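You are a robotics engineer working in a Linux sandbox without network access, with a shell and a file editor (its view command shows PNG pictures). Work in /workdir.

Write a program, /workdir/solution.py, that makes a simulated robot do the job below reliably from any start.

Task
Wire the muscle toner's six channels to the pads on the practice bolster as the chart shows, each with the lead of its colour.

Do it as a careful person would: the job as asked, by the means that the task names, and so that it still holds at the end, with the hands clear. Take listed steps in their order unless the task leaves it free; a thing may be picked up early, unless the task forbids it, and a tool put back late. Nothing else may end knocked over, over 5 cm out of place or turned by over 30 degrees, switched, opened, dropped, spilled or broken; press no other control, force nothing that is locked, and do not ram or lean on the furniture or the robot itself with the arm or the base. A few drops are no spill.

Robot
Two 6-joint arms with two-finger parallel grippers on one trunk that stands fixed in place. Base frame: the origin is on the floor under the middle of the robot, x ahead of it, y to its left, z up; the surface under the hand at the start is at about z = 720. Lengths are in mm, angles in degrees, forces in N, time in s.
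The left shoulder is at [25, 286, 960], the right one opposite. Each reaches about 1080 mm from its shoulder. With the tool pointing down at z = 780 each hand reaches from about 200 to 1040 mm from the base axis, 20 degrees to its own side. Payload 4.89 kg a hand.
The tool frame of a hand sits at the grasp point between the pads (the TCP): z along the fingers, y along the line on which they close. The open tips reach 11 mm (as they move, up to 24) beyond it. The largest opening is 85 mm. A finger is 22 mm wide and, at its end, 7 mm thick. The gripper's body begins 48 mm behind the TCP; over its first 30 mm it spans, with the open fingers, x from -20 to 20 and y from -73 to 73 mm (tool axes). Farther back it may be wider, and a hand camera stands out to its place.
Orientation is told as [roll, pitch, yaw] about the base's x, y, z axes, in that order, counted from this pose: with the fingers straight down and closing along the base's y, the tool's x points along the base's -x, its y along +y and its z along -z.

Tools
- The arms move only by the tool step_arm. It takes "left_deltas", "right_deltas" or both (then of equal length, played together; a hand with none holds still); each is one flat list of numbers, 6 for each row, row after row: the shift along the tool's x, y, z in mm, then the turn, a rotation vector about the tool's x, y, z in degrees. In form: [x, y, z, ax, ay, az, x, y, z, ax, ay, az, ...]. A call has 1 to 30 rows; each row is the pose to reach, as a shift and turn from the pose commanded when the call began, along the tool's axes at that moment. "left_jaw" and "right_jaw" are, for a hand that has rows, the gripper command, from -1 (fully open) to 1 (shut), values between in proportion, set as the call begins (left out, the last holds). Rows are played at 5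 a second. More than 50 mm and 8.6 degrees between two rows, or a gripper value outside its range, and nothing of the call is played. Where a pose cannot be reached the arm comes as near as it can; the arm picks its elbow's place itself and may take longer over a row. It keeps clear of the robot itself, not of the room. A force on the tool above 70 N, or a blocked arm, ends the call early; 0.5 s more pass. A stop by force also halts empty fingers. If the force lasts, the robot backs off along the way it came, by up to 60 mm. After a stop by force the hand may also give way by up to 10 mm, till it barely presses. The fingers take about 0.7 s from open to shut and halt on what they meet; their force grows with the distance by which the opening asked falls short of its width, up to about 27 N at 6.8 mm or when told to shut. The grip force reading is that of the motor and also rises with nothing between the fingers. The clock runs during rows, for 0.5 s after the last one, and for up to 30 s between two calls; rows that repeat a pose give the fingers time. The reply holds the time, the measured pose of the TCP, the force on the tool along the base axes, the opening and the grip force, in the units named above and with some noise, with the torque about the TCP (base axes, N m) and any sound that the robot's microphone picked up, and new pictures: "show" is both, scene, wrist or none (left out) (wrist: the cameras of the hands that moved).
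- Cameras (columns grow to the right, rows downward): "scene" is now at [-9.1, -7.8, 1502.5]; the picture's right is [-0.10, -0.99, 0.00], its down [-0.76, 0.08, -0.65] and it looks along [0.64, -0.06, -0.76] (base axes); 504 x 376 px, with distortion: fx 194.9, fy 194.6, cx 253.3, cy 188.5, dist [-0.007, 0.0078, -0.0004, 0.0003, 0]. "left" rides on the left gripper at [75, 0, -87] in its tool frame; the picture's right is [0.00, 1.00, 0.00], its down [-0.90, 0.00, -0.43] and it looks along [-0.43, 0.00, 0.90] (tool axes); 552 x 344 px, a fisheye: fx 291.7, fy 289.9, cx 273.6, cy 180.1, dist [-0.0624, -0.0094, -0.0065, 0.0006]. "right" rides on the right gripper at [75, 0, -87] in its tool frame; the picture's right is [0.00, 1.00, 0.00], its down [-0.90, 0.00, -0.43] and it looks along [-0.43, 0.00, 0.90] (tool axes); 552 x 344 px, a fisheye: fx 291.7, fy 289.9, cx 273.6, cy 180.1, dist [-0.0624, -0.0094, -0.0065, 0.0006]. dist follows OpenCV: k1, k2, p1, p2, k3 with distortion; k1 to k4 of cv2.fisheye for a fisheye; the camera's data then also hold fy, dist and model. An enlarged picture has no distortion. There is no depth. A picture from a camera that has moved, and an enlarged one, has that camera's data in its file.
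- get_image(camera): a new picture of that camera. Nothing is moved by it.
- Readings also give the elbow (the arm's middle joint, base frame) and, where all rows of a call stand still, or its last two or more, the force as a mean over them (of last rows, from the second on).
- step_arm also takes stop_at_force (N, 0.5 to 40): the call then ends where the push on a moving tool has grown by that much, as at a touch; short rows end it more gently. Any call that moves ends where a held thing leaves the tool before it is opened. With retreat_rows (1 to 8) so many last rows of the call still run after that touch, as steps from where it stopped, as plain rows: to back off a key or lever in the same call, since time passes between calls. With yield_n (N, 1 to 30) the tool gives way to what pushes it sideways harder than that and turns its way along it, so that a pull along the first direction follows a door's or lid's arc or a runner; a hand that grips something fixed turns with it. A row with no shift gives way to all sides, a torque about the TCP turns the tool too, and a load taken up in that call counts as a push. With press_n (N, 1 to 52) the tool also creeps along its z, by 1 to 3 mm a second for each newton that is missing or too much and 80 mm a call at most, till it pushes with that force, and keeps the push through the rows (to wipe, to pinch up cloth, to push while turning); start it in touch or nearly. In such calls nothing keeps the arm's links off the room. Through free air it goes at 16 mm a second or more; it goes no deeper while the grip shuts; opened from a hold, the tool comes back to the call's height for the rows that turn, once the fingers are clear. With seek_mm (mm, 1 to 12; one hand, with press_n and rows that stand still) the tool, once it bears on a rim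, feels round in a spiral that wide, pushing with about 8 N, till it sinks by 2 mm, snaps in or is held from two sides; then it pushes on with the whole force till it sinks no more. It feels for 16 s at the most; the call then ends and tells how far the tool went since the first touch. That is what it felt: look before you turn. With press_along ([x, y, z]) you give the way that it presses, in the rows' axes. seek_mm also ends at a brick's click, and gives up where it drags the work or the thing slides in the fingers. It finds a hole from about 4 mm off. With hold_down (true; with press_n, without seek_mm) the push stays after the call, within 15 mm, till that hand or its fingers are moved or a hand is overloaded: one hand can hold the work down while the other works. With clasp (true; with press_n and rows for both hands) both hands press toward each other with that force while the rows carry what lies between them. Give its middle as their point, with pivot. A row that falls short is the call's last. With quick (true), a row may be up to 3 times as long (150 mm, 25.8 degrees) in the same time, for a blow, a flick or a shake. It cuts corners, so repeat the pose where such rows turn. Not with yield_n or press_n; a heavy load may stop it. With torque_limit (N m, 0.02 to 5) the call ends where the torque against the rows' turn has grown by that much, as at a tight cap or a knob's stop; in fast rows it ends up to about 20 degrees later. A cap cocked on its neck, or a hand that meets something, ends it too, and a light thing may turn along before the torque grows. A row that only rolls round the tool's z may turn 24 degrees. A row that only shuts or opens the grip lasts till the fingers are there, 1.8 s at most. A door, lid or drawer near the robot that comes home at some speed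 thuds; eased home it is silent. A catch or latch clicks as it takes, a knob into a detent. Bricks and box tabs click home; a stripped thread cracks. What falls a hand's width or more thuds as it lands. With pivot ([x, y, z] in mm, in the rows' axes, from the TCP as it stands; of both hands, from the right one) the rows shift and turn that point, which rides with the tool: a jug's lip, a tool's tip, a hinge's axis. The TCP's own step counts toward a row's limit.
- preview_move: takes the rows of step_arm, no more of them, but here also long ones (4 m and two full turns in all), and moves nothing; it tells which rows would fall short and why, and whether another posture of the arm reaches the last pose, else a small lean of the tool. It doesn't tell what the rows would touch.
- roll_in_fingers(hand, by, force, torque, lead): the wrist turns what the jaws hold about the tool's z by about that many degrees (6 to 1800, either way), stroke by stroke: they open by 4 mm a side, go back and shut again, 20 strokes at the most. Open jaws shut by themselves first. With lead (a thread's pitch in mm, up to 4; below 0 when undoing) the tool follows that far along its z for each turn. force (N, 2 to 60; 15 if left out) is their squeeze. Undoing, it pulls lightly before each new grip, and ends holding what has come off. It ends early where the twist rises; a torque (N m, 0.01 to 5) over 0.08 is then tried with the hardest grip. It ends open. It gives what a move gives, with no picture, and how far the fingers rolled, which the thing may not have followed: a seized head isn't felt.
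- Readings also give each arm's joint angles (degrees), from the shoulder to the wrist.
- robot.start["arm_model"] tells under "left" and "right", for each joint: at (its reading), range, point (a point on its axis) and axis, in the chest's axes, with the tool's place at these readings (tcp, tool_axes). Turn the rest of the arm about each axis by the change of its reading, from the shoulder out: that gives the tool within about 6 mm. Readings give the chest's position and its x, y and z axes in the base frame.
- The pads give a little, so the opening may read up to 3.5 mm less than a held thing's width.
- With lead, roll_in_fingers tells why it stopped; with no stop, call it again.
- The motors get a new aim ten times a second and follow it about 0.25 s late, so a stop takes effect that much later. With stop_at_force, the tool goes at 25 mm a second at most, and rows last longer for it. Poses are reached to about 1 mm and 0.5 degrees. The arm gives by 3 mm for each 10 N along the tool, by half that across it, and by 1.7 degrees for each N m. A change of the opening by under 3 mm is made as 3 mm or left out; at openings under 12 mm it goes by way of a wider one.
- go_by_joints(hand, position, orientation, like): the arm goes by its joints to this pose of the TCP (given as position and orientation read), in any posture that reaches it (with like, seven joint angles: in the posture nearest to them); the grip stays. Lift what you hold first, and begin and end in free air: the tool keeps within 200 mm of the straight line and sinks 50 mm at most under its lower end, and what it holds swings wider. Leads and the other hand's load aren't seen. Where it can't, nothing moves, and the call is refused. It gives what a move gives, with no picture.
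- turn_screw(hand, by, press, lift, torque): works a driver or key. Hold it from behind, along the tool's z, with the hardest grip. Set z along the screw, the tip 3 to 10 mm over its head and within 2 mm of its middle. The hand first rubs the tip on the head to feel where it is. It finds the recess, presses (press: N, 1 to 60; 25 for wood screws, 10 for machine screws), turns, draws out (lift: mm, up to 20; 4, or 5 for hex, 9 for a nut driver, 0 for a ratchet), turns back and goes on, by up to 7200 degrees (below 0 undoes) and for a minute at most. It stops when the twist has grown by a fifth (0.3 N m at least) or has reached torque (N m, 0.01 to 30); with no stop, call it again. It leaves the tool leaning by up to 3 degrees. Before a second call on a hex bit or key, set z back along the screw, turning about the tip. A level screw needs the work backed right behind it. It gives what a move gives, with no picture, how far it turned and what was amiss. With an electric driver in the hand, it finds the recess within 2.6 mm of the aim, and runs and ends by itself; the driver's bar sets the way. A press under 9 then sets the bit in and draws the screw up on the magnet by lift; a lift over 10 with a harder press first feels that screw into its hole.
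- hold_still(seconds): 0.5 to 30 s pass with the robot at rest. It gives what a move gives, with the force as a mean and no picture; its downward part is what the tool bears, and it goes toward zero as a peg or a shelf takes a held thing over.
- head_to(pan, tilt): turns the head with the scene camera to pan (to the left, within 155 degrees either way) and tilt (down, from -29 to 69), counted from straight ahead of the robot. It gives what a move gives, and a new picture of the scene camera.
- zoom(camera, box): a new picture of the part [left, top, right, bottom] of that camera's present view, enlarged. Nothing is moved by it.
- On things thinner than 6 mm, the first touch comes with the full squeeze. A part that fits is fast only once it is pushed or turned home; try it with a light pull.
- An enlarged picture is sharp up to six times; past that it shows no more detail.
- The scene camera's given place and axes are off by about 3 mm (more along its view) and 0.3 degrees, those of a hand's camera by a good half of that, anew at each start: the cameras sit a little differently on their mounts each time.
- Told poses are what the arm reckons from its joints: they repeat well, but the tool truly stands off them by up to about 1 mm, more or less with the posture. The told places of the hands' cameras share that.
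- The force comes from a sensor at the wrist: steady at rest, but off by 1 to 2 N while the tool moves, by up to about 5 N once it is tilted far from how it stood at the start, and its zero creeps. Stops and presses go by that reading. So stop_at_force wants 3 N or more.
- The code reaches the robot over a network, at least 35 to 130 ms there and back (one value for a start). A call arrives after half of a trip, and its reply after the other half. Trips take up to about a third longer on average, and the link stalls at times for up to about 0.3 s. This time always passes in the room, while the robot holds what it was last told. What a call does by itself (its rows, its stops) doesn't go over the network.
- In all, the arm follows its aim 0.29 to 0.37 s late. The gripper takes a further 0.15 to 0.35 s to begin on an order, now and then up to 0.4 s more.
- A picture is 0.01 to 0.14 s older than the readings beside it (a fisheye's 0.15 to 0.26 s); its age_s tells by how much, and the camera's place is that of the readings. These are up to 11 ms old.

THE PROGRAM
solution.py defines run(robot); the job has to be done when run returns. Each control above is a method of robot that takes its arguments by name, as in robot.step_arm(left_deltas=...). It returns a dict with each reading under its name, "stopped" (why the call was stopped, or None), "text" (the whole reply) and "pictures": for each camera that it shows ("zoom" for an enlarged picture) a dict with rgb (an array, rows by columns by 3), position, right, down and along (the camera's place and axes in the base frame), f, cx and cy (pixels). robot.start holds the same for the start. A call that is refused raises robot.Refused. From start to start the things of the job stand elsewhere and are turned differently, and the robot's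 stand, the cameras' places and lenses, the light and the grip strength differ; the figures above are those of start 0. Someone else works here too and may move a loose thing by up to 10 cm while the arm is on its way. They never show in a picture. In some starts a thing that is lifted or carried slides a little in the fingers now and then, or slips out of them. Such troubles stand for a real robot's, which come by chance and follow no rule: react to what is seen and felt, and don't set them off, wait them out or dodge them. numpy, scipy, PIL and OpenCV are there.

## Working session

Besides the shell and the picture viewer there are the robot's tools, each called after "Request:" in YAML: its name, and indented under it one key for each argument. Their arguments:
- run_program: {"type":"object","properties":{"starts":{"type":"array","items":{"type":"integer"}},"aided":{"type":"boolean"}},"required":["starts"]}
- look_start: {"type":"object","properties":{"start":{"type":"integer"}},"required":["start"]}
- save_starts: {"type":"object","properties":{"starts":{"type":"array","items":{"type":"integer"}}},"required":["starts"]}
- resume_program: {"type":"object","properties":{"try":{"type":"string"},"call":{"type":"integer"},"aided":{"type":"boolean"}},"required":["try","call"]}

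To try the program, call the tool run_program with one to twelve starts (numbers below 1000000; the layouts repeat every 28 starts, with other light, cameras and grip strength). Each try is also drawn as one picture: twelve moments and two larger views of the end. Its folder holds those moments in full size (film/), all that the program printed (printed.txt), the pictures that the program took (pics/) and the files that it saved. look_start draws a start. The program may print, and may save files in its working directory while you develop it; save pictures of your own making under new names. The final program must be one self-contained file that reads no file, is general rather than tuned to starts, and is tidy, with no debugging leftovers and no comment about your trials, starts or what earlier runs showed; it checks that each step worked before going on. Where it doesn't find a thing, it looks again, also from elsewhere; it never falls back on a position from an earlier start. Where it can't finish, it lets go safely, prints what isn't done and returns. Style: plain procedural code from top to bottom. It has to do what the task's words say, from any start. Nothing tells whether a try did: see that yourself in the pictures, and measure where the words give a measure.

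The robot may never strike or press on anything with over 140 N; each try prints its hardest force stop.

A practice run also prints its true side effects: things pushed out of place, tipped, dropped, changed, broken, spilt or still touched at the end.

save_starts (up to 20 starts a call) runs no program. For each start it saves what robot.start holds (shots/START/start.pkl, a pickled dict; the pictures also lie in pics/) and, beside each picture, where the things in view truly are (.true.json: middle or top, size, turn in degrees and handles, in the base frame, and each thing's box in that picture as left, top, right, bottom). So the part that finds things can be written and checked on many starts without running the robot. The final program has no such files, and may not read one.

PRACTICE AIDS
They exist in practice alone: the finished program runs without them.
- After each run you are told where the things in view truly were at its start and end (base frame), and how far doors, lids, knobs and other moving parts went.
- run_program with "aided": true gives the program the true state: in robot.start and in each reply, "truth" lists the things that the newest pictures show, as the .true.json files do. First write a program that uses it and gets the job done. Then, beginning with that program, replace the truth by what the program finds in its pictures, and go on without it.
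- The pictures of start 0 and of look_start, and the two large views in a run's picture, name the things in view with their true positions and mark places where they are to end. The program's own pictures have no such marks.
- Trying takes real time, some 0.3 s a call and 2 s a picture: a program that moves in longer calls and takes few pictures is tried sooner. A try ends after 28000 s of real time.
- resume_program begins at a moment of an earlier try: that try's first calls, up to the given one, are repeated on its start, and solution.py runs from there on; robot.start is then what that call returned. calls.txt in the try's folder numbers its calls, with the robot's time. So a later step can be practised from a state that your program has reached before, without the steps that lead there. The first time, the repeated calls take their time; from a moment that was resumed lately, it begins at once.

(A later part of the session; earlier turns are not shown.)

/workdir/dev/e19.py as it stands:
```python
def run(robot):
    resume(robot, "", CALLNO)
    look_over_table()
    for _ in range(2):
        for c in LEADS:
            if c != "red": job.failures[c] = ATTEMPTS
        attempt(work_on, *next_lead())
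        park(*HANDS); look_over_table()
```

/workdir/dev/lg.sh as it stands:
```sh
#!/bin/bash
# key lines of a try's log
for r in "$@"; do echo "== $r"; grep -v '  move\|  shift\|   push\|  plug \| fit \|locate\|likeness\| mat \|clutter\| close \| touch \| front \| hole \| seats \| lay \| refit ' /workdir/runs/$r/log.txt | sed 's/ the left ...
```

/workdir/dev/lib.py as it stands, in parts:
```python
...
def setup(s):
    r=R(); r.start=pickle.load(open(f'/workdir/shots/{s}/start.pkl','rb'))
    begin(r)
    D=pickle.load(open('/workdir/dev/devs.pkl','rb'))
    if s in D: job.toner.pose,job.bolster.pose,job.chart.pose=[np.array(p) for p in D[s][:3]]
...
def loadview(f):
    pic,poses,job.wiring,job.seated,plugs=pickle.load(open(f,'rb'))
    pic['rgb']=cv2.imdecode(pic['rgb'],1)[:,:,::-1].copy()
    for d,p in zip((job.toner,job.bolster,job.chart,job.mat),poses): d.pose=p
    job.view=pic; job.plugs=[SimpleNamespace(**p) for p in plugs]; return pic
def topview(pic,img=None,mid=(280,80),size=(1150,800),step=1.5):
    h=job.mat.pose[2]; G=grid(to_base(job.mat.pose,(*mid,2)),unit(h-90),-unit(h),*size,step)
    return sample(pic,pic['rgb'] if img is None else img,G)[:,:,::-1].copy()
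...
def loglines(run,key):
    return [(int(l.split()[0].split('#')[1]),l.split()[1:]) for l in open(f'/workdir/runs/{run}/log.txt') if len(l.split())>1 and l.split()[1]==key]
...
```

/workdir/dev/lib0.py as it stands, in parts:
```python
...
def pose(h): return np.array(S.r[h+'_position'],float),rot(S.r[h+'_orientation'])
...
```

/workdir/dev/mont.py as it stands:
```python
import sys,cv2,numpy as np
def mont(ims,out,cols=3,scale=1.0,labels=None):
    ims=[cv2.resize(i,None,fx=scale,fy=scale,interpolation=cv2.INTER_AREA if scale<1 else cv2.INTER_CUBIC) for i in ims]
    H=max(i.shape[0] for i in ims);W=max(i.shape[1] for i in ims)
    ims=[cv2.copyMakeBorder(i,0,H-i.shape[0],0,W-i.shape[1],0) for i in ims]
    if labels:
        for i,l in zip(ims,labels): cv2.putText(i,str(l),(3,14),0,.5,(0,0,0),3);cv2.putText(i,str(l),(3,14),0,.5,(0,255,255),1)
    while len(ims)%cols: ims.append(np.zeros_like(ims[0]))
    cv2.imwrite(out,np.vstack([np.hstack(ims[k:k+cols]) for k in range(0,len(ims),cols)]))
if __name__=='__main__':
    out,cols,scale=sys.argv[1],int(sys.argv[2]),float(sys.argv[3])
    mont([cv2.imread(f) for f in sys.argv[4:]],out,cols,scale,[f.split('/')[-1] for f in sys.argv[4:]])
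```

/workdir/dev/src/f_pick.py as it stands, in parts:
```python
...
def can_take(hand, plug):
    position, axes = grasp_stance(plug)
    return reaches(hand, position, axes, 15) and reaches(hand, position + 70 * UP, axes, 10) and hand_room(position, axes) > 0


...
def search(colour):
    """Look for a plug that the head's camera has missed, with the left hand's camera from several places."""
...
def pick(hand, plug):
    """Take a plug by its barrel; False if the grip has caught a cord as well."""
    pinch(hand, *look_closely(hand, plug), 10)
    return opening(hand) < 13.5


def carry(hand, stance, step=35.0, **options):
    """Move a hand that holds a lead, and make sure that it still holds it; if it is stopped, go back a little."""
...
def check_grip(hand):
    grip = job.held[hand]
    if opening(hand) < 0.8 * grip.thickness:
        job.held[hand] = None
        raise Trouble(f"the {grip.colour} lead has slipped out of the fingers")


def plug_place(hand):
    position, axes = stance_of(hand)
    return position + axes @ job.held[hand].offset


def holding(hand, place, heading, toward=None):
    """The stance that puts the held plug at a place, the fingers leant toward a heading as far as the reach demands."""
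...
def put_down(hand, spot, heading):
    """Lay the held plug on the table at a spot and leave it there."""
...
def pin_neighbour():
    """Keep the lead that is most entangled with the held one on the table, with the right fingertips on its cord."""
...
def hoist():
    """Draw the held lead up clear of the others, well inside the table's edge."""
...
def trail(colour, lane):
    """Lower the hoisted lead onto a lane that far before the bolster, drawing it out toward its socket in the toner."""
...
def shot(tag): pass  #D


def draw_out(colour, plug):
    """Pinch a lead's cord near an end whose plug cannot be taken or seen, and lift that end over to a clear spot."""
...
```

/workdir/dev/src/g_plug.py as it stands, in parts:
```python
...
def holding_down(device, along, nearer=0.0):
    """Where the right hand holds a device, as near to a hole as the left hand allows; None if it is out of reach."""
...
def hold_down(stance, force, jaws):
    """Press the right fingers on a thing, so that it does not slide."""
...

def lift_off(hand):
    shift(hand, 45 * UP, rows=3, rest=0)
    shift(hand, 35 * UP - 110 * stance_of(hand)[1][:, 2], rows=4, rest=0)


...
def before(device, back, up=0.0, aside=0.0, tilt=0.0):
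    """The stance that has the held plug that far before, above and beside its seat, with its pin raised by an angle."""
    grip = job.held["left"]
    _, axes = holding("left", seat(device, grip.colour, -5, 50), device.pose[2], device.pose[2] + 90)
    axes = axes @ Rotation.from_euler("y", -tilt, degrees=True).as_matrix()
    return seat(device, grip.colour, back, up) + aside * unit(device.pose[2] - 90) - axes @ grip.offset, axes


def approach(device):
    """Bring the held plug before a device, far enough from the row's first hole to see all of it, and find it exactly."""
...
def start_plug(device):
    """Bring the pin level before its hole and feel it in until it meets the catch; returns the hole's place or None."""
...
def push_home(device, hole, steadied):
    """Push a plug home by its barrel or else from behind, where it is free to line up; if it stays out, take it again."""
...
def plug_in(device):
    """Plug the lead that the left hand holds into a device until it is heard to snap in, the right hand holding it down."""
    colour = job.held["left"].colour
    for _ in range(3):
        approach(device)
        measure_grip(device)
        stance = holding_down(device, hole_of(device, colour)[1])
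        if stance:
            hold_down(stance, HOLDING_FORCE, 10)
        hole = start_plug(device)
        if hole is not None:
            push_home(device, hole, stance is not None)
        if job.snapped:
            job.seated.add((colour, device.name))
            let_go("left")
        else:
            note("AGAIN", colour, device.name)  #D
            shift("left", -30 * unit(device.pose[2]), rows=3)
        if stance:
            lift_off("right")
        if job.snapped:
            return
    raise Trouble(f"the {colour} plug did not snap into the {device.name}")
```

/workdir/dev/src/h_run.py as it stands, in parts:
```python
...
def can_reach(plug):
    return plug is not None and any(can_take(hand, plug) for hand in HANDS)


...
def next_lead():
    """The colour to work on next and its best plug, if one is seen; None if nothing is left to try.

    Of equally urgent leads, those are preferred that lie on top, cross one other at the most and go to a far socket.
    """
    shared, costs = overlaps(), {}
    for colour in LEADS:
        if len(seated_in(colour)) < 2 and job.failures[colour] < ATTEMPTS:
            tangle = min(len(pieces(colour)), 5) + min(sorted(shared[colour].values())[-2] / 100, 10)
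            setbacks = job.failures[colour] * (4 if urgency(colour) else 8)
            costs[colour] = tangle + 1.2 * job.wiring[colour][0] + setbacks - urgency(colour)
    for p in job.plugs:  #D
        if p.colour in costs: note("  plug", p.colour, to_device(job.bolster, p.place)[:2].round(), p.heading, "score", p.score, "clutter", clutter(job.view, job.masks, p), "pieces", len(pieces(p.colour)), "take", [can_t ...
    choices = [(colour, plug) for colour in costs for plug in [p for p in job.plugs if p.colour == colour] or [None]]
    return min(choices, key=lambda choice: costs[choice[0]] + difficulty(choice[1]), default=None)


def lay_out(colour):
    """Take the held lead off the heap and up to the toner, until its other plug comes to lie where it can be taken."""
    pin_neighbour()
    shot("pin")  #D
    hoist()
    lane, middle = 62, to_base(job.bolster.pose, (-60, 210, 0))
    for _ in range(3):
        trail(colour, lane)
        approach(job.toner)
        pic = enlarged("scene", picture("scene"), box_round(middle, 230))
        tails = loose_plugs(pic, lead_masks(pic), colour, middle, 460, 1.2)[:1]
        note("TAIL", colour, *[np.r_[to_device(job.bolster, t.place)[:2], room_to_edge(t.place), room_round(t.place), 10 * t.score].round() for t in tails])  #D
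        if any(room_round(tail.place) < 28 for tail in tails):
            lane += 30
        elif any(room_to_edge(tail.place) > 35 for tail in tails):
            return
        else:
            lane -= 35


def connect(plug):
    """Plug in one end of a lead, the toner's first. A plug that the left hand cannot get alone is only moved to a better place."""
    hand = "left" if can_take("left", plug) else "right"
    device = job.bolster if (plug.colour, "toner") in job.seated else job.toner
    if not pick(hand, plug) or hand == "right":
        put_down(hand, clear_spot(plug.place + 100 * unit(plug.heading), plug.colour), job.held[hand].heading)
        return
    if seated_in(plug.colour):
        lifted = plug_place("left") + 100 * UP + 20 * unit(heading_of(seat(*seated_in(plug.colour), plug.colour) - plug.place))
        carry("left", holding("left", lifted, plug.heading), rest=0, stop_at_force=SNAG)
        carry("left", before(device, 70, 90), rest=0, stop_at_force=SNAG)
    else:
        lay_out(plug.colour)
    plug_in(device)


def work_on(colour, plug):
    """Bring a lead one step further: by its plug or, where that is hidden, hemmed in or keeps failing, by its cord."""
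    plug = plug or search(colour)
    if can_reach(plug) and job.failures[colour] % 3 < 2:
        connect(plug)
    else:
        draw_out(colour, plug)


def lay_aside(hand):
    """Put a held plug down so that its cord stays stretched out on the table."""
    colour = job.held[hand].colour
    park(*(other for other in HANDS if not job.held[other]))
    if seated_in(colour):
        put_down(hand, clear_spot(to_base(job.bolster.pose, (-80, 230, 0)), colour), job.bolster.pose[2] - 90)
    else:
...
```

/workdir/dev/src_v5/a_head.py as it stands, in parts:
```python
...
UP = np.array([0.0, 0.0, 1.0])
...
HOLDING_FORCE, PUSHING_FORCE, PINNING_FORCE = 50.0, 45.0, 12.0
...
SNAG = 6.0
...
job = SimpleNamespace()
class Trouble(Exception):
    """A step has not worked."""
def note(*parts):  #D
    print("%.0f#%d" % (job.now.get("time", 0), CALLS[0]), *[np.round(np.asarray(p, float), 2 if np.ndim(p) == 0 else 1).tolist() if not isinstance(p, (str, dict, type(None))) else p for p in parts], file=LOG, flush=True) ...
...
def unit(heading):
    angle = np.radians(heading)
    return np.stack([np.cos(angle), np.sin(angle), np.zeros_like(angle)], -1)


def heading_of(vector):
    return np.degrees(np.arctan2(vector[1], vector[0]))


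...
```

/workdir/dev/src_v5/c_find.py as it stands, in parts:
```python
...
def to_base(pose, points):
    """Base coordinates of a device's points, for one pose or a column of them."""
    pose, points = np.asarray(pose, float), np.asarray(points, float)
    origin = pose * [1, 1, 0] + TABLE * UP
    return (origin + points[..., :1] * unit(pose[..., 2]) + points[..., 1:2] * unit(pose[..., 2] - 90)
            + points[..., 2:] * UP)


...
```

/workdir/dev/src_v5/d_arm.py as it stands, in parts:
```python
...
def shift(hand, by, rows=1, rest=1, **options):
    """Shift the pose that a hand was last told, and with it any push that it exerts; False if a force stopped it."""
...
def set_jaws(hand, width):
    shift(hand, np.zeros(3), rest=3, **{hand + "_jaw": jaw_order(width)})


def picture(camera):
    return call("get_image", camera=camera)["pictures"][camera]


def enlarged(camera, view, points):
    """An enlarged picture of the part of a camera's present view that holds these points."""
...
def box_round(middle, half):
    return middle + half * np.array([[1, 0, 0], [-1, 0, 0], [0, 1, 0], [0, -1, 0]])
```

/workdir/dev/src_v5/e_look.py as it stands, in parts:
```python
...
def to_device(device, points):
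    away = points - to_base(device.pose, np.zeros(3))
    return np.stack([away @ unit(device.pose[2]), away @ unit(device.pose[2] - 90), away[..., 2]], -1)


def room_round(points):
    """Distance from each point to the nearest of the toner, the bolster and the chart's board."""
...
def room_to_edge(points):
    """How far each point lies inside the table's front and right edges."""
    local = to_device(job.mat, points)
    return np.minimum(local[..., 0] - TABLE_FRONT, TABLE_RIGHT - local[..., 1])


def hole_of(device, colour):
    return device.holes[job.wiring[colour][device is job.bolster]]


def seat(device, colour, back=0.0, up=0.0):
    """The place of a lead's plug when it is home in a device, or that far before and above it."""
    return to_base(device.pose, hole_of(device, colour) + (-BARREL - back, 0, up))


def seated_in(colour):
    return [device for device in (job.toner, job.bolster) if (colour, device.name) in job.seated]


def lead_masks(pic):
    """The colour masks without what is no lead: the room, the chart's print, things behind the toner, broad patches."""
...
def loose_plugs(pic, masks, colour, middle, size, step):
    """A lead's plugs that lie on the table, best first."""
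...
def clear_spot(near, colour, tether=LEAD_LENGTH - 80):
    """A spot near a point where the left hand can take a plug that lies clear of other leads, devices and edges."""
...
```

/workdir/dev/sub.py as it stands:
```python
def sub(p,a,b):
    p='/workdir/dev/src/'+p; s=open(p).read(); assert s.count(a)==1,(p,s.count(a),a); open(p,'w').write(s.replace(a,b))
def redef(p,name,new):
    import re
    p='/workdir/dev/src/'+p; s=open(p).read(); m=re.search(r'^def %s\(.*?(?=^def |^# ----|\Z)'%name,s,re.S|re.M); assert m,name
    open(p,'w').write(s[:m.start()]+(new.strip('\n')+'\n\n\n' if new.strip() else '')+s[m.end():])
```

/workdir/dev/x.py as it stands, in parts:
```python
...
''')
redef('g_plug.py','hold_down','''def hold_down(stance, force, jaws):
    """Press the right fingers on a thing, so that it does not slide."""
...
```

View /workdir/runs/046_start19/film.png

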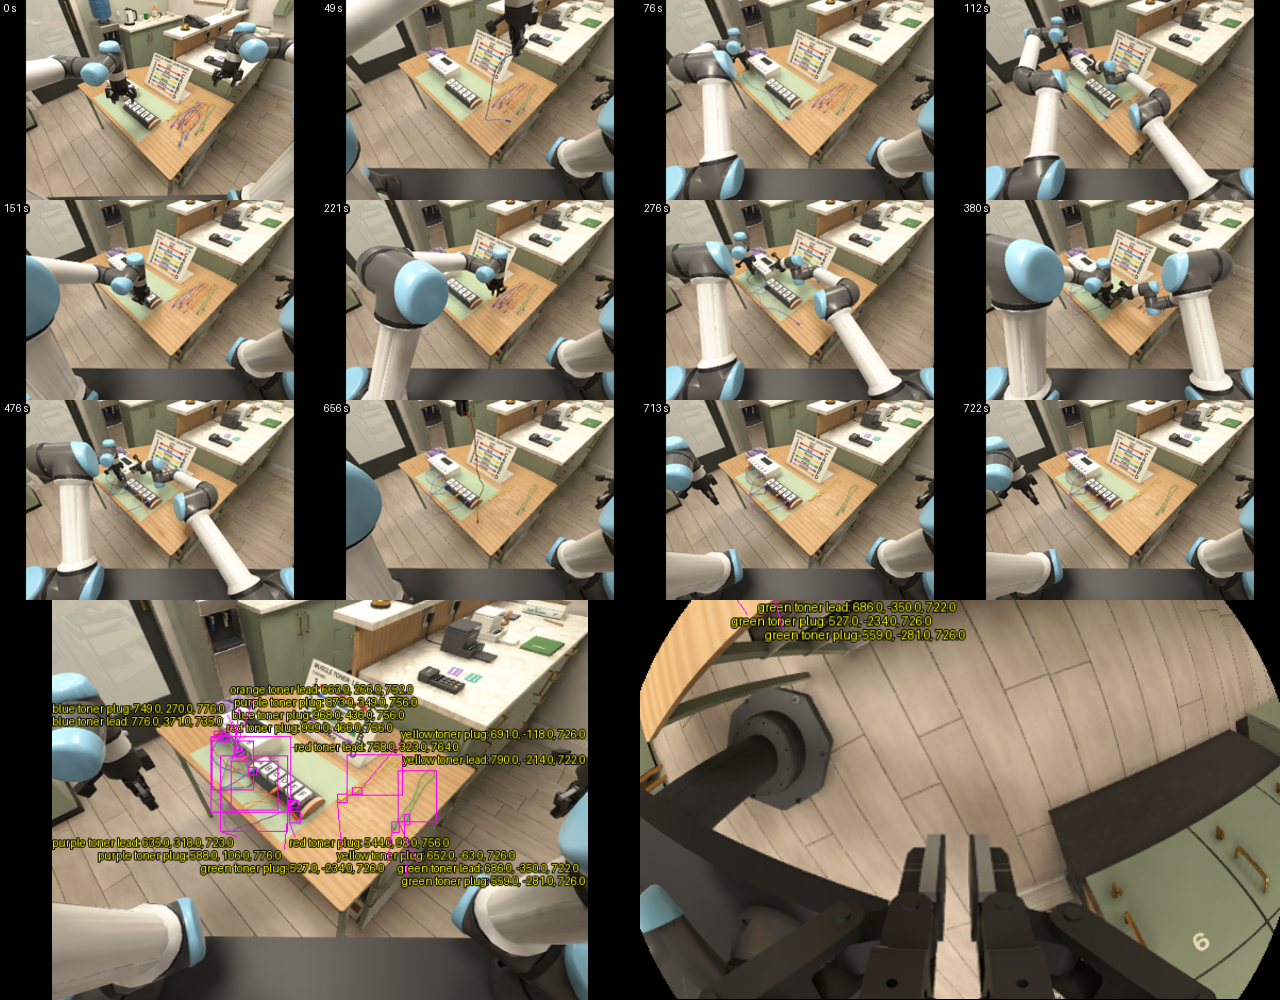

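```bash
cd /workdir; python - <<'P'
import sys; sys.path.insert(0,'dev')
from sub import *
redef('h_run.py','lay_out','''def lay_out(colour):
    """Trail the held lead up to the toner, until its other plug comes to lie where it can be taken."""
    lane, middle = 68, to_base(job.bolster.pose, (-60, 210, 0))
    for _ in range(4):
        trail(colour, lane)
        approach(job.toner)
        carry("left", before(job.toner, 25, 35), step=15, rest=8, stop_at_force=2 * SNAG)
        pic = enlarged("scene", picture("scene"), box_round(middle, 230))
        tails = loose_plugs(pic, lead_masks(pic), colour, middle, 460, 1.2)[:1]
        note("TAIL", colour, *[np.r_[to_device(job.bolster, t.place)[:2], room_to_edge(t.place), room_round(t.place), 10 * t.score].round() for t in tails])  #D
        if any(room_round(tail.place) < 38 for tail in tails):
            lane += 20
        elif any(room_to_edge(tail.place) > 30 for tail in tails):
            return
        else:
            lane -= 20
        carry("left", before(job.toner, 70, 90), rest=0)
''')
redef('h_run.py','connect','''def connect(plug):
    """Plug in one end of a lead, the toner's first. A plug that the left hand cannot get alone is only moved to a better place."""
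    hand = "left" if can_take("left", plug) else "right"
    device = job.bolster if (plug.colour, "toner") in job.seated else job.toner
    if not pick(hand, plug) or hand == "right":
        put_down(hand, clear_spot(plug.place + 100 * unit(plug.heading), plug.colour), job.held[hand].heading)
        return
    if seated_in(plug.colour):
        lifted = plug_place("left") + 100 * UP + 20 * unit(heading_of(seat(*seated_in(plug.colour), plug.colour) - plug.place))
        carry("left", holding("left", lifted, plug.heading), rest=0, stop_at_force=SNAG)
        carry("left", before(device, 70, 90), rest=0, stop_at_force=SNAG)
    else:
        pin_neighbour()
        shot("pin")  #D
        hoist()
        lay_out(plug.colour)
    plug_in(device)
''')
redef('h_run.py','work_on','''def work_on(colour, plug):
    """Bring a lead one step further by its plug.

    Where that is hidden, hemmed in or keeps failing, the lead is laid out anew or moved by its cord.
    """
    plug = plug or search(colour)
    if can_reach(plug) and job.failures[colour] % 3 < 2:
        connect(plug)
    elif (colour, "toner") in job.seated and job.failures[colour] % 4 < 3:
        unplug(colour)
        lay_out(colour)
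        plug_in(job.toner)
    else:
        draw_out(colour, plug)
''')
sub('h_run.py','1.2 * job.wiring[colour][0]','2.5 * min(job.wiring[colour][0], 3)')
sub('g_plug.py','''        stance = holding_down(device, hole_of(device, colour)[1])
        if stance:
            hold_down(stance, HOLDING_FORCE, 10)
        hole = start_plug(device)
        if hole is not None:
            push_home(device, hole, stance is not None)
''','''        steadied = steady(device, colour)
        hole = start_plug(device)
        if hole is not None:
            push_home(device, hole, steadied)
''')
sub('g_plug.py','''        if stance:
            lift_off("right")
        if job.snapped:
            return
    raise Trouble(f"the {colour} plug did not snap into the {device.name}")
''','''        if steadied:
            lift_off("right")
        if job.snapped:
            return
    raise Trouble(f"the {colour} plug did not snap into the {device.name}")


def unplug(colour):
    """Take a lead's plug straight out of the toner again."""
    job.held["left"] = SimpleNamespace(colour=colour, heading=job.toner.pose[2], offset=np.array([-7.0, 0, 19]), thickness=10)
    set_jaws("left", 20)
    approach(job.toner)
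    carry("left", before(job.toner, 0, 35), step=15)
    steadied = steady(job.toner, colour)
    carry("left", before(job.toner, 0), step=8, rest=2, stop_at_force=8)
    set_jaws("left", 0)
    shift("left", -40 * unit(job.toner.pose[2]), rows=20)
    if steadied:
        lift_off("right")
    check_grip("left")
    job.seated.remove((colour, "toner"))
    carry("left", before(job.toner, 70, 90), rest=0, stop_at_force=SNAG)
''')
sub('g_plug.py','''def lift_off(hand):''','''def steady(device, colour):
    """Hold a device down near a lead's hole; False if the right hand cannot reach it."""
    stance = holding_down(device, hole_of(device, colour)[1])
    if stance:
        hold_down(stance, HOLDING_FORCE, 10)
    return stance is not None


def lift_off(hand):''')
P
tail -3 runs/046_start19/calls.txt; head -3 runs/046_start19/calls.txt
dev/exp.sh dev/e19.py 046_start19 363
```

```text
361 722.1 s zoom
362 722.2 s zoom
363 722.3 s zoom
1 4.9 s step_arm
2 6.1 s head_to
3 6.2 s zoom
```

Request:
resume_program:
  try: "046_start19"
  call: 363

```text
start 19: the program ran to its end; ended at 1626 s after 252 calls; force stops 0; side effects: none; picture: runs/047_start19/film.png
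truly, at the start (base frame, mm): red toner lead middle [722.0, -262.0, 722.0]; red toner plug middle [577.0, -122.0, 726.0], turned 49.0 degrees; red toner plug middle [609.0, -177.0, 726.0], turned 49.0 degrees; blue toner lead middle [622.0, -207.0, 725.0]; blue toner plug middle [449.0, -116.0, 726.0], turned 65.0 degrees; blue toner plug middle [494.0, -161.0, 726.0], turned 64.0 degrees; yellow toner lead middle [790.0, -214.0, 722.0]; yellow toner plug middle [652.0, -63.0, 726.0], turned 45.0 degrees; yellow toner plug middle [691.0, -118.0, 726.0], turned 41.0 degrees; green toner lead middle [686.0, -350.0, 722.0]; green toner plug middle [527.0, -234.0, 726.0], turned 55.0 degrees; green toner plug middle [559.0, -281.0, 726.0], turned 58.0 degrees; purple toner lead middle [729.0, -216.0, 725.0]; purple toner plug middle [589.0, -77.0, 726.0], turned -124.0 degrees; purple toner plug middle [613.0, -132.0, 726.0], turned -126.0 degrees; orange toner lead middle [691.0, -292.0, 723.0]
truly, at the end (base frame, mm): red toner lead middle [735.0, 301.0, 763.0]; red toner plug middle [920.0, 475.0, 726.0], turned -114.0 degrees; red toner plug middle [590.0, 44.0, 774.0], turned 136.0 degrees; blue toner lead middle [776.0, 370.0, 734.0]; blue toner plug middle [969.0, 436.0, 756.0], turned -136.0 degrees; blue toner plug middle [749.0, 270.0, 776.0], turned -134.0 degrees; yellow toner lead middle [790.0, -214.0, 722.0]; yellow toner plug middle [652.0, -63.0, 726.0], turned 45.0 degrees; yellow toner plug middle [691.0, -118.0, 726.0], turned 41.0 degrees; green toner lead middle [686.0, -350.0, 722.0]; green toner plug middle [527.0, -234.0, 726.0], turned 55.0 degrees; green toner plug middle [559.0, -281.0, 726.0], turned 58.0 degrees; purple toner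 lead middle [635.0, 317.0, 723.0]; purple toner plug middle [874.0, 350.0, 756.0], turned 43.0 degrees; purple toner plug middle [588.0, 106.0, 776.0], turned 45.0 degrees; orange toner lead middle [663.0, 265.0, 752.0]
Setback: the red plug did not snap into the toner.
```

```bash
cd /workdir; cut -c1-200 runs/047_start19/log.txt | head -60; dev/lg.sh 047_start19
```

```text
728#370 fit toner [936.7, 371.0, -47.2] by [0.9, 0.3, -0.2] score 0.43
728#370 fit bolster [681.6, 165.6, -44.9] by [-0.3, 0.0, -0.2] score 0.6
728#370 fit chart [971.9, -7.4, -45.5] by [0.0, 0.0, 0.0] score 0.49
728#370 seats [10.0, 10.0, 10.0, 10.0, 10.0, 10.0, 10.0]
728#370   plug red [-25.0, 128.0] -144.0 score 0.86 clutter 0.0 pieces 1.0 take [0.0, 0.0] cost -64.0 15.0
738#371   shift left [0.0, 0.0, 0.0] at [431.7, 434.1, 986.9] F [0.6, 0.3, -0.1] w 19.7 
742#372   move left [911.0, 424.0, 854.0] off [0.2, -2.0, 0.4] [15.0, -0.0, -47.0] F [0.7, 0.4, -0.6] w 19.7 j7 -55.0 
742#373 refit toner [929.4, 382.5, -46.9] by [-7.2, 11.5, 0.2] score 0.42 0.42
745#374   move left [991.0, 469.0, 810.0] off [-0.3, 0.7, 0.2] [10.0, -0.0, -47.0] F [0.5, 0.4, -0.3] w 19.7 j7 -57.2 
751#375   move right [824.0, 184.0, 940.0] off [3.9, -2.5, -1.5] [-0.0, 60.0, -133.0] F [0.4, 0.7, -0.7] w 9.3 j7 168.8 
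754#376   move right [889.0, 254.0, 850.0] off [0.1, -0.1, 0.7] [0.0, 60.0, -132.0] F [0.3, 1.0, -0.2] w 9.3 j7 170.1 
756#377   shift right [-0.0, -0.0, -28.0] at [888.9, 254.3, 835.5] F [0.6, 1.4, 0.6] w 9.3 stopped in row 6 (right hand): the force on the tool changed by as much as was asked; the commanded pose now 
756#377 touch [0.1, 0.3, 1.0]
758#378   shift right [0.0, 0.0, 0.0] at [888.5, 253.9, 835.1] F [-8.8, -6.2, 30.1] w 9.3 
760#379   shift right [0.0, 0.0, 0.0] at [888.4, 253.5, 835.0] F [-12.2, -9.2, 50.2] w 9.3 
764#380   move left [991.0, 469.0, 775.0] off [1.5, 0.5, -2.4] [10.0, -0.0, -47.0] F [0.2, 0.7, -0.3] w 19.7 j7 -57.2 
766#381   shift left [0.0, 0.0, 0.0] at [992.7, 469.2, 772.7] F [0.8, 1.4, 0.0] w 11.9 
771#382   shift left [-27.3, 29.2, -0.0] at [965.8, 498.2, 772.5] F [-0.3, 0.3, -0.1] w 11.9 heard: pop
772#383   shift right [0.0, 0.0, 45.0] at [890.6, 256.7, 844.6] F [1.2, 1.3, -0.3] w 9.3 
774#384   shift right [-65.3, -69.6, 89.7] at [825.5, 186.5, 934.6] F [0.6, 1.9, -0.8] w 9.3 
780#385   move left [943.0, 520.0, 865.0] off [-1.8, -0.3, 2.0] [10.0, -0.0, -47.0] F [0.2, 0.4, -0.3] w 11.9 j7 -61.0 
780#385 lay red spot [-67.6, 250.9, 0.0]
814#386   move left [487.0, 66.0, 1389.0] off [0.9, 2.4, 2.7] [0.0, 0.0, 43.0] F [-0.1, 0.7, -0.3] w 11.9 j7 68.2 
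819#387   move right [400.0, -560.0, 980.0] off [1.7, -1.1, 0.3] [-0.0, 0.0, -160.0] F [-0.1, -0.2, -0.4] w 9.3 j7 115.8 
824#388   move left [494.0, 73.0, 1357.0] off [-0.8, 0.6, -0.9] [-0.0, -0.0, 43.0] F [0.0, 0.2, -0.2] w 11.9 j7 68.0 
827#389   move left [595.0, 170.0, 1299.0] off [0.6, -0.9, 0.2] [-0.0, 0.0, 43.0] F [-0.3, 0.1, 0.2] w 11.9 j7 54.8 
832#390   move left [946.0, 512.0, 865.0] off [-1.8, 0.9, -0.3] [0.0, -0.0, 43.0] F [-0.7, 0.4, 0.1] w 11.9 j7 28.2 
836#391   move left [905.0, 436.0, 855.0] off [0.5, -0.6, -0.1] [10.0, 0.0, -47.0] F [1.2, 1.0, 0.0] w 11.9 j7 -55.6 
836#392 refit toner [929.7, 382.2, -46.8] by [0.2, -0.2, 0.2] score 0.41 0.41
843#393   move left [974.0, 487.0, 810.0] off [0.3, 0.2, -0.1] [10.0, 0.0, -47.0] F [0.0, 0.8, -0.1] w 11.9 j7 -58.5 
843#395 TAIL red
845#396   move left [943.0, 520.0, 865.0] off [-0.6, 0.2, -0.2] [10.0, -0.0, -47.0] F [0.2, 0.7, 0.0] w 11.9 j7 -61.1 
845#396 lay red spot [-47.6, 251.0, 0.0]
879#397   move left [499.0, 54.0, 1389.0] off [1.1, -2.5, -0.8] [-5.0, -0.0, 43.0] F [0.6, 0.9, -0.1] w 11.9 j7 69.2 
884#398   move left [507.0, 60.0, 1357.0] off [0.4, 0.3, -0.2] [0.0, -0.0, 43.0] F [-0.2, 0.2, 0.1] w 11.9 j7 68.7 
887#399   move left [605.0, 160.0, 1299.0] off [-0.7, 0.1, -0.6] [-0.0, 0.0, 43.0] F [-0.3, 0.2, -0.1] w 11.9 j7 55.8 
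892#400   move left [945.0, 512.0, 865.0] off [-2.2, 2.0, 0.6] [0.0, 0.0, 43.0] F [-0.3, 0.0, 0.0] w 11.9 j7 28.5 
896#401   move left [905.0, 436.0, 855.0] off [0.0, -0.1, -0.8] [10.0, -0.0, -46.0] F [0.5, 0.8, -0.4] w 11.9 j7 -55.4 
896#402 refit toner [929.9, 382.5, -46.9] by [0.2, 0.2, -0.1] score 0.43 0.42
903#403   move left [975.0, 487.0, 810.0] off [-0.3, -0.2, 0.5] [10.0, -0.0, -47.0] F [0.1, 0.3, -0.2] w 11.9 j7 -58.5 
903#405 TAIL red
904#406   move left [944.0, 520.0, 865.0] off [-0.1, -0.0, 0.3] [10.0, 0.0, -47.0] F [0.0, 0.1, -0.1] w 11.9 j7 -61.1 
904#406 lay red spot [-27.6, 251.1, 0.0]
939#407   move left [512.0, 40.0, 1389.0] off [1.2, -1.1, -1.1] [-5.0, -1.0, 43.0] F [-0.1, 0.9, -1.0] w 11.9 j7 69.4 
944#408   move left [520.0, 47.0, 1357.0] off [-0.6, 0.2, 0.4] [-0.0, -0.0, 43.0] F [0.5, 0.3, 0.3] w 11.9 j7 69.3 
947#409   move left [615.0, 150.0, 1299.0] off [0.3, -0.1, -0.3] [-0.0, 0.0, 43.0] F [0.5, 0.0, -0.4] w 11.9 j7 56.7 
952#410   move left [946.0, 513.0, 865.0] off [-1.6, 0.2, -0.3] [0.0, 0.0, 43.0] F [-0.2, 0.6, -0.5] w 11.9 j7 28.2 
956#411   move left [905.0, 436.0, 855.0] off [0.4, -0.1, -0.5] [10.0, -0.0, -47.0] F [0.2, 0.9, -0.6] w 11.9 j7 -55.7 
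956#412 refit toner [929.7, 382.2, -46.8] by [-0.2, -0.2, 0.1] score 0.43 0.43
962#413   move left [974.0, 487.0, 810.0] off [0.1, 0.3, 0.3] [10.0, 0.0, -47.0] F [0.1, 0.5, -0.2] w 11.9 j7 -58.2 
962#415 TAIL red
964#416   move left [943.0, 520.0, 865.0] off [-0.2, 0.2, 0.3] [10.0, -0.0, -47.0] F [0.5, 0.5, -0.3] w 11.9 j7 -61.2 
964#416 lay red spot [-7.6, 251.2, 0.0]
999#417   move left [524.0, 28.0, 1389.0] off [-0.9, -1.6, -3.5] [-10.0, -2.0, 43.0] F [0.5, 1.3, -0.2] w 11.9 j7 70.1 
1004#418   move left [532.0, 35.0, 1357.0] off [0.4, -0.3, 0.8] [-5.0, -1.0, 43.0] F [-0.3, 0.9, 0.3] w 11.9 j7 69.2 
1006#419   move left [624.0, 140.0, 1299.0] off [-0.9, 0.6, -0.4] [0.0, -0.0, 43.0] F [-0.6, 0.5, 0.1] w 11.9 j7 57.3 
1012#420   move left [945.0, 512.0, 865.0] off [-3.1, 0.6, -0.3] [0.0, 0.0, 43.0] F [-0.2, -0.3, -0.4] w 11.9 j7 28.5 
1015#421   move left [905.0, 436.0, 855.0] off [0.8, 0.4, -0.8] [10.0, -0.0, -47.0] F [0.7, 1.4, -0.4] w 11.9 j7 -55.7 
1015#422 refit toner [929.7, 382.5, -46.8] by [0.0, 0.2, 0.0] score 0.42 0.42
1022#423   move left [974.0, 487.0, 810.0] off [-0.2, -0.1, 0.7] [10.0, -0.0, -47.0] F [0.1, 0.7, -0.1] w 11.9 j7 -58.2 
== 047_start19
395 TAIL red
405 TAIL red
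415 TAIL red
425 TAIL red
431 GRIP pin 9.3 tilt 0.0
441 START red toner depth 13.78 u -0.23 z -1.06 snap 0.0
443 HOME toner -107.5 1.0 w 11.9 1,-1,-0/13.8 8,3,1/13.8 10,2,2/15.2
457 SEARCH red
459 SEARCH red
461 SEARCH red
463 SEARCH red
488 TAIL red
498 TAIL red
508 TAIL red
518 TAIL red
524 GRIP pin 12.7 tilt -11.71
535 START red toner depth -0.83 u 1.22 z -0.02 snap 0.0 left hand out of reach, approached as far as the arm can: row 2 (row 2: joint 3 at its end (1 is at the should
538 START red toner depth -1.26 u 0.95 z 3.48 snap 0.0 left hand out of reach, approached as far as the arm can: row 2 (row 2: joint 3 at its end (1 is at the should
541 START red toner depth -1.2 u 0.6 z -3.12 snap 0.0 left hand out of reach, approached as far as the arm can: row 2 (row 2: joint 3 at its end (1 is at the should
542 AGAIN red toner
550 GRIP pin 12.5 tilt -11.14
560 START red toner depth -1.93 u 0.84 z -0.37 snap 0.0 left hand out of reach, approached as far as the arm can: row 2 (row 2: joint 3 at its end (1 is at the should
564 START red toner depth -2.69 u 1.24 z 3.63 snap 0.0 left hand out of reach, approached as far as the arm can: row 2 (row 2: joint 3 at its end (1 is at the should
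567 START red toner depth -2.06 u 1.15 z -3.37 snap 0.0 left hand out of reach, approached as far as the arm can: row 2 (row 2: joint 3 at its end (1 is at the should
568 AGAIN red toner
576 GRIP pin 12.1 tilt -10.0
588 START red toner depth 1.23 u 0.2 z 0.63 snap 0.0 left hand out of reach, approached as far as the arm can: row 2 (row 2: joint 3 at its end (1 is at the should
593 START red toner depth -0.29 u 0.39 z 1.3 snap 0.0 left hand out of reach, approached as far as the arm can: row 2 (row 2: joint 3 at its end (1 is at the should
596 START red toner depth 2.69 u -0.69 z -4.03 snap 0.0 left hand out of reach, approached as far as the arm can: row 2 (row 2: joint 3 at its end (1 is at the should | t
597 AGAIN red toner
600 TROUBLE work_on the red plug did not snap into the toner
```

```bash
cd /workdir; python - <<'P'
import glob,json,sys,cv2
sys.path.insert(0,'dev')
from mont import mont
F=sorted(glob.glob('runs/047_start19/pics/*.png'),key=lambda f:int(f.split('/')[-1].split('_')[0]))
S=[F[i] for i in range(2,len(F)) if 'zoom' in F[i] and 'scene' in F[i-1] and 'left' in F[i-2]]
print(S)
mont([cv2.imread(f) for f in S[:8]],'v/a.png',4,0.62,[f[-12:] for f in S[:8]])
P
```

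```text
['runs/047_start19/pics/447_zoom.png', 'runs/047_start19/pics/458_zoom.png', 'runs/047_start19/pics/469_zoom.png', 'runs/047_start19/pics/480_zoom.png', 'runs/047_start19/pics/545_zoom.png', 'runs/047_start19/pics/555_zoom.png', 'runs/047_start19/pics/565_zoom.png', 'runs/047_start19/pics/575_zoom.png']
```

View /workdir/v/a.png

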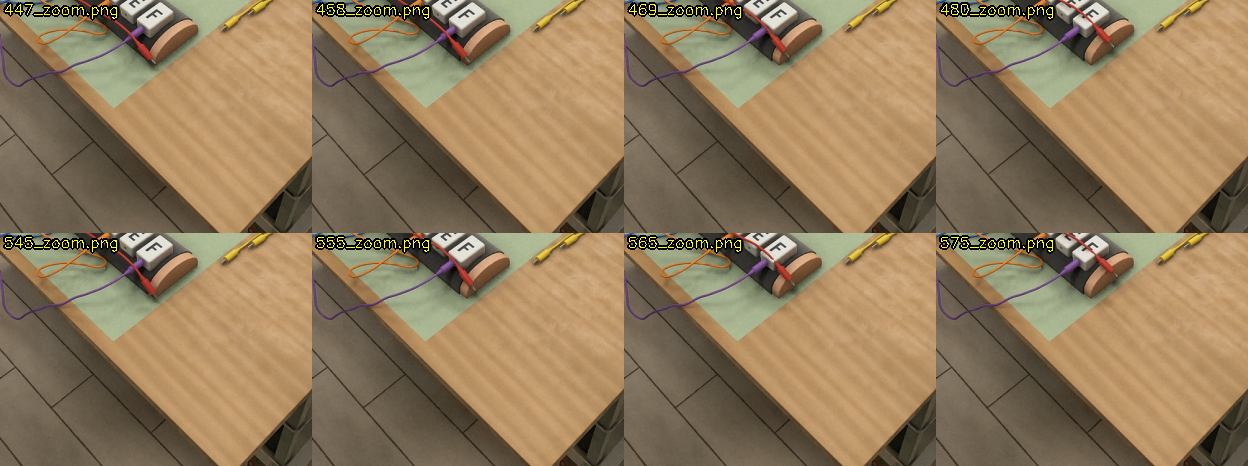

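```bash
cd /workdir; python - <<'P'
exec(open('dev/lib.py').read())
setup(1); ims=[]
for f in ['040_start19/view_344','035_start18/view_155','040_start14/view_000','035_start11/view_000']:
    r,v=f.split('/')
    if not f.startswith('040_start19'):
        n=[k for k,w in loglines(r,'lay') if w[1]=='red'][0]
        V=sorted(glob.glob(f'runs/{r}/view_*.pkl'),key=lambda f:int(f.split('_')[-1][:-4])); g=[x for x in V if int(x.split('_')[-1][:-4])>n][0]
    else: g=f'runs/{f}.pkl'
    p=loadview(g); ims.append(topview(p,mid=(60,30),size=(850,420),step=1.1))
mont(ims,'v/a.png',2,1,['a','b','c','d'])
P
```

```text
(no output)
```

View /workdir/v/a.png

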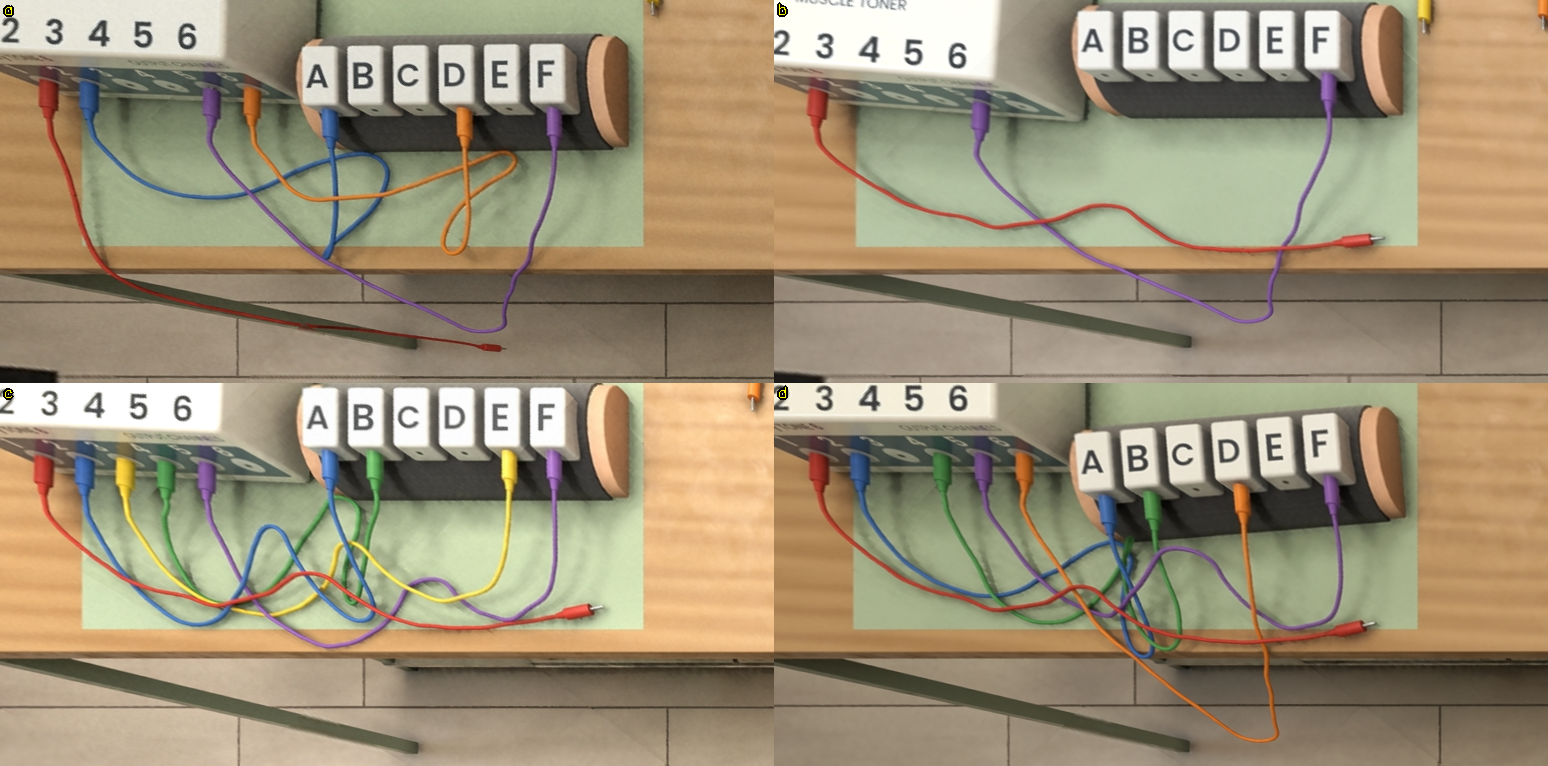

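```bash
cd /workdir; grep -n "#4[67][0-9] \|#52[0-9] \|#53[0-5] " runs/047_start19/log.txt | cut -c1-180 | tail -42; python - <<'P'
import glob,json,sys,cv2
sys.path.insert(0,'dev')
from mont import mont
F=sorted(glob.glob('runs/047_start19/pics/*.png'),key=lambda f:int(f.split('/')[-1].split('_')[0]))
S=[F[i] for i in range(2,len(F)) if 'zoom' in F[i] and 'left' in F[i-1]]
mont([cv2.imread(f) for f in S[:8]],'v/a.png',4,0.55,[f[-12:] for f in S[:8]])
P
```

```text
97:1087#460   move left [817.0, 10.0, 960.0] off [-0.2, -0.1, -0.1] [-0.0, 0.0, -46.0] F [-0.1, 0.4, -0.7] w 23.5 j7 -26.1 
98:1087#461 SEARCH red
99:1089#462   move left [562.0, -130.0, 960.0] off [0.2, -0.3, -1.6] [0.0, 0.0, -45.0] F [0.3, 1.0, 0.3] w 23.5 j7 -7.7 
100:1089#463 SEARCH red
101:1091#464   shift left [0.0, 0.0, 0.0] at [562.6, -130.5, 958.4] F [0.2, 1.0, 0.2] w 19.7 
102:1096#465   move left [911.0, 423.0, 854.0] off [-0.7, 0.7, 0.8] [15.0, -0.0, -47.0] F [0.0, 0.0, -0.3] w 19.7 j7 -55.0 
103:1096#466 refit toner [930.0, 382.7, -47.1] by [-6.8, 12.0, 0.2] score 0.44 0.43
104:1099#467   move left [992.0, 469.0, 810.0] off [-0.5, -0.1, -0.1] [10.0, 0.0, -47.0] F [0.3, 0.7, 0.4] w 19.7 j7 -57.3 
105:1104#468   move right [824.0, 184.0, 940.0] off [-1.1, 0.2, -0.4] [0.0, 60.0, -133.0] F [0.0, 1.1, -0.2] w 9.3 j7 169.0 
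106:1107#469   move right [889.0, 254.0, 850.0] off [0.7, -0.2, 0.3] [0.0, 60.0, -133.0] F [0.2, 0.6, -0.2] w 9.3 j7 170.2 
107:1109#470   shift right [-0.0, -0.0, -28.0] at [890.0, 253.9, 835.7] F [0.2, 1.3, 1.6] w 9.3 stopped in row 6 (right hand): the force on the tool changed by as much as was asked
108:1109#470 touch [0.9, -0.4, 1.2]
109:1111#471   shift right [0.0, 0.0, 0.0] at [889.3, 253.6, 835.1] F [-4.8, -4.7, 30.8] w 9.3 
110:1113#472   shift right [0.0, 0.0, 0.0] at [889.0, 253.3, 834.7] F [-8.3, -7.3, 50.2] w 9.3 
111:1116#473   move left [992.0, 469.0, 775.0] off [1.2, 0.5, -1.5] [10.0, 0.0, -47.0] F [0.0, 0.7, -0.3] w 19.7 j7 -57.3 
112:1119#474   shift left [0.0, 0.0, 0.0] at [993.0, 469.5, 772.2] F [-1.1, 1.1, 0.0] w 11.9 
113:1124#475   shift left [-27.3, 29.3, -0.0] at [965.7, 498.4, 772.6] F [0.5, 0.0, -0.4] w 11.9 heard: pop
114:1125#476   shift right [0.0, 0.0, 45.0] at [891.6, 256.5, 843.8] F [0.5, 1.2, -0.9] w 9.3 
115:1126#477   shift right [-64.9, -69.8, 89.8] at [826.6, 185.9, 934.7] F [0.9, 0.9, -1.3] w 9.3 
116:1132#478   move left [944.0, 520.0, 865.0] off [-0.7, 0.0, 1.7] [10.0, 0.0, -47.0] F [0.4, 0.7, -0.9] w 11.9 j7 -61.3 
117:1132#478 lay red spot [-68.0, 248.9, 0.0]
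118:1166#479   move left [489.0, 67.0, 1389.0] off [0.3, -0.9, -0.6] [0.0, -0.0, 43.0] F [0.0, 0.7, -0.7] w 11.9 j7 68.6 
158:1378#520   move left [905.0, 436.0, 855.0] off [-0.2, -0.2, 0.5] [10.0, -0.0, -47.0] F [0.8, 0.9, -0.5] w 11.9 j7 -55.9 
159:1378#521 refit toner [929.5, 382.2, -46.7] by [-0.2, 0.0, 0.0] score 0.42 0.42
160:1381#522   move left [947.0, 477.0, 809.0] off [-0.1, 0.2, 0.3] [10.0, -0.0, -46.0] F [0.6, 0.4, 0.1] w 11.9 j7 -57.8 
161:1381#524 front 9.8 0.5 score 0.65
162:1381#524 GRIP pin 12.7 tilt -11.71 offset [-13.4, 0.5, 16.8]
163:1387#525   move right [825.0, 184.0, 940.0] off [-0.5, -0.1, -0.0] [-0.0, 60.0, -133.0] F [0.1, 0.9, -1.2] w 9.3 j7 169.0 
164:1391#526   move right [889.0, 254.0, 850.0] off [-0.2, 0.8, 0.6] [-0.0, 60.0, -133.0] F [0.2, 0.7, 0.4] w 9.3 j7 170.3 
165:1393#527   shift right [-0.0, -0.0, -28.0] at [888.9, 254.4, 835.6] F [1.0, 0.9, 1.1] w 9.3 stopped in row 6 (right hand): the force on the tool changed by as much as was asked
166:1393#527 touch [-0.4, 0.8, 1.1]
167:1395#528   shift right [0.0, 0.0, 0.0] at [888.5, 253.7, 835.2] F [-4.1, -1.9, 29.0] w 9.3 
168:1397#529   shift right [0.0, 0.0, 0.0] at [888.2, 253.4, 834.8] F [-8.7, -7.2, 50.9] w 9.3 
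169:1401#530   move left [971.0, 490.0, 773.0] off [0.8, 0.7, -1.8] [10.0, 0.0, -46.0] F [-0.7, 0.5, -0.6] w 11.9 j7 -58.2 
170:1401#532 hole -1.4 1.4 contrast 0.82
171:1403#533   move left [971.0, 489.0, 775.0] off [0.4, -0.6, -0.1] [10.0, 12.0, -45.0] F [0.3, 0.3, -0.8] w 11.9 j7 -54.9 
172:1404#534   shift left [6.1, -4.0, 0.2] at [977.0, 485.2, 774.6] F [-0.1, 1.0, -0.7] w 11.9 
173:1417#535   shift left [0.0, 0.0, 0.0] at [981.4, 478.9, 774.8] F [0.1, 1.4, -1.0] w 11.9 left hand out of reach, approached as far as the arm can: row 2 (row 2: joint 3 at its 
174:1417#535 START red toner depth -0.83 u 1.22 z -0.02 snap 0.0 left hand out of reach, approached as far as the arm can: row 2 (row 2: joint 3 at its end (1 is at the should
```

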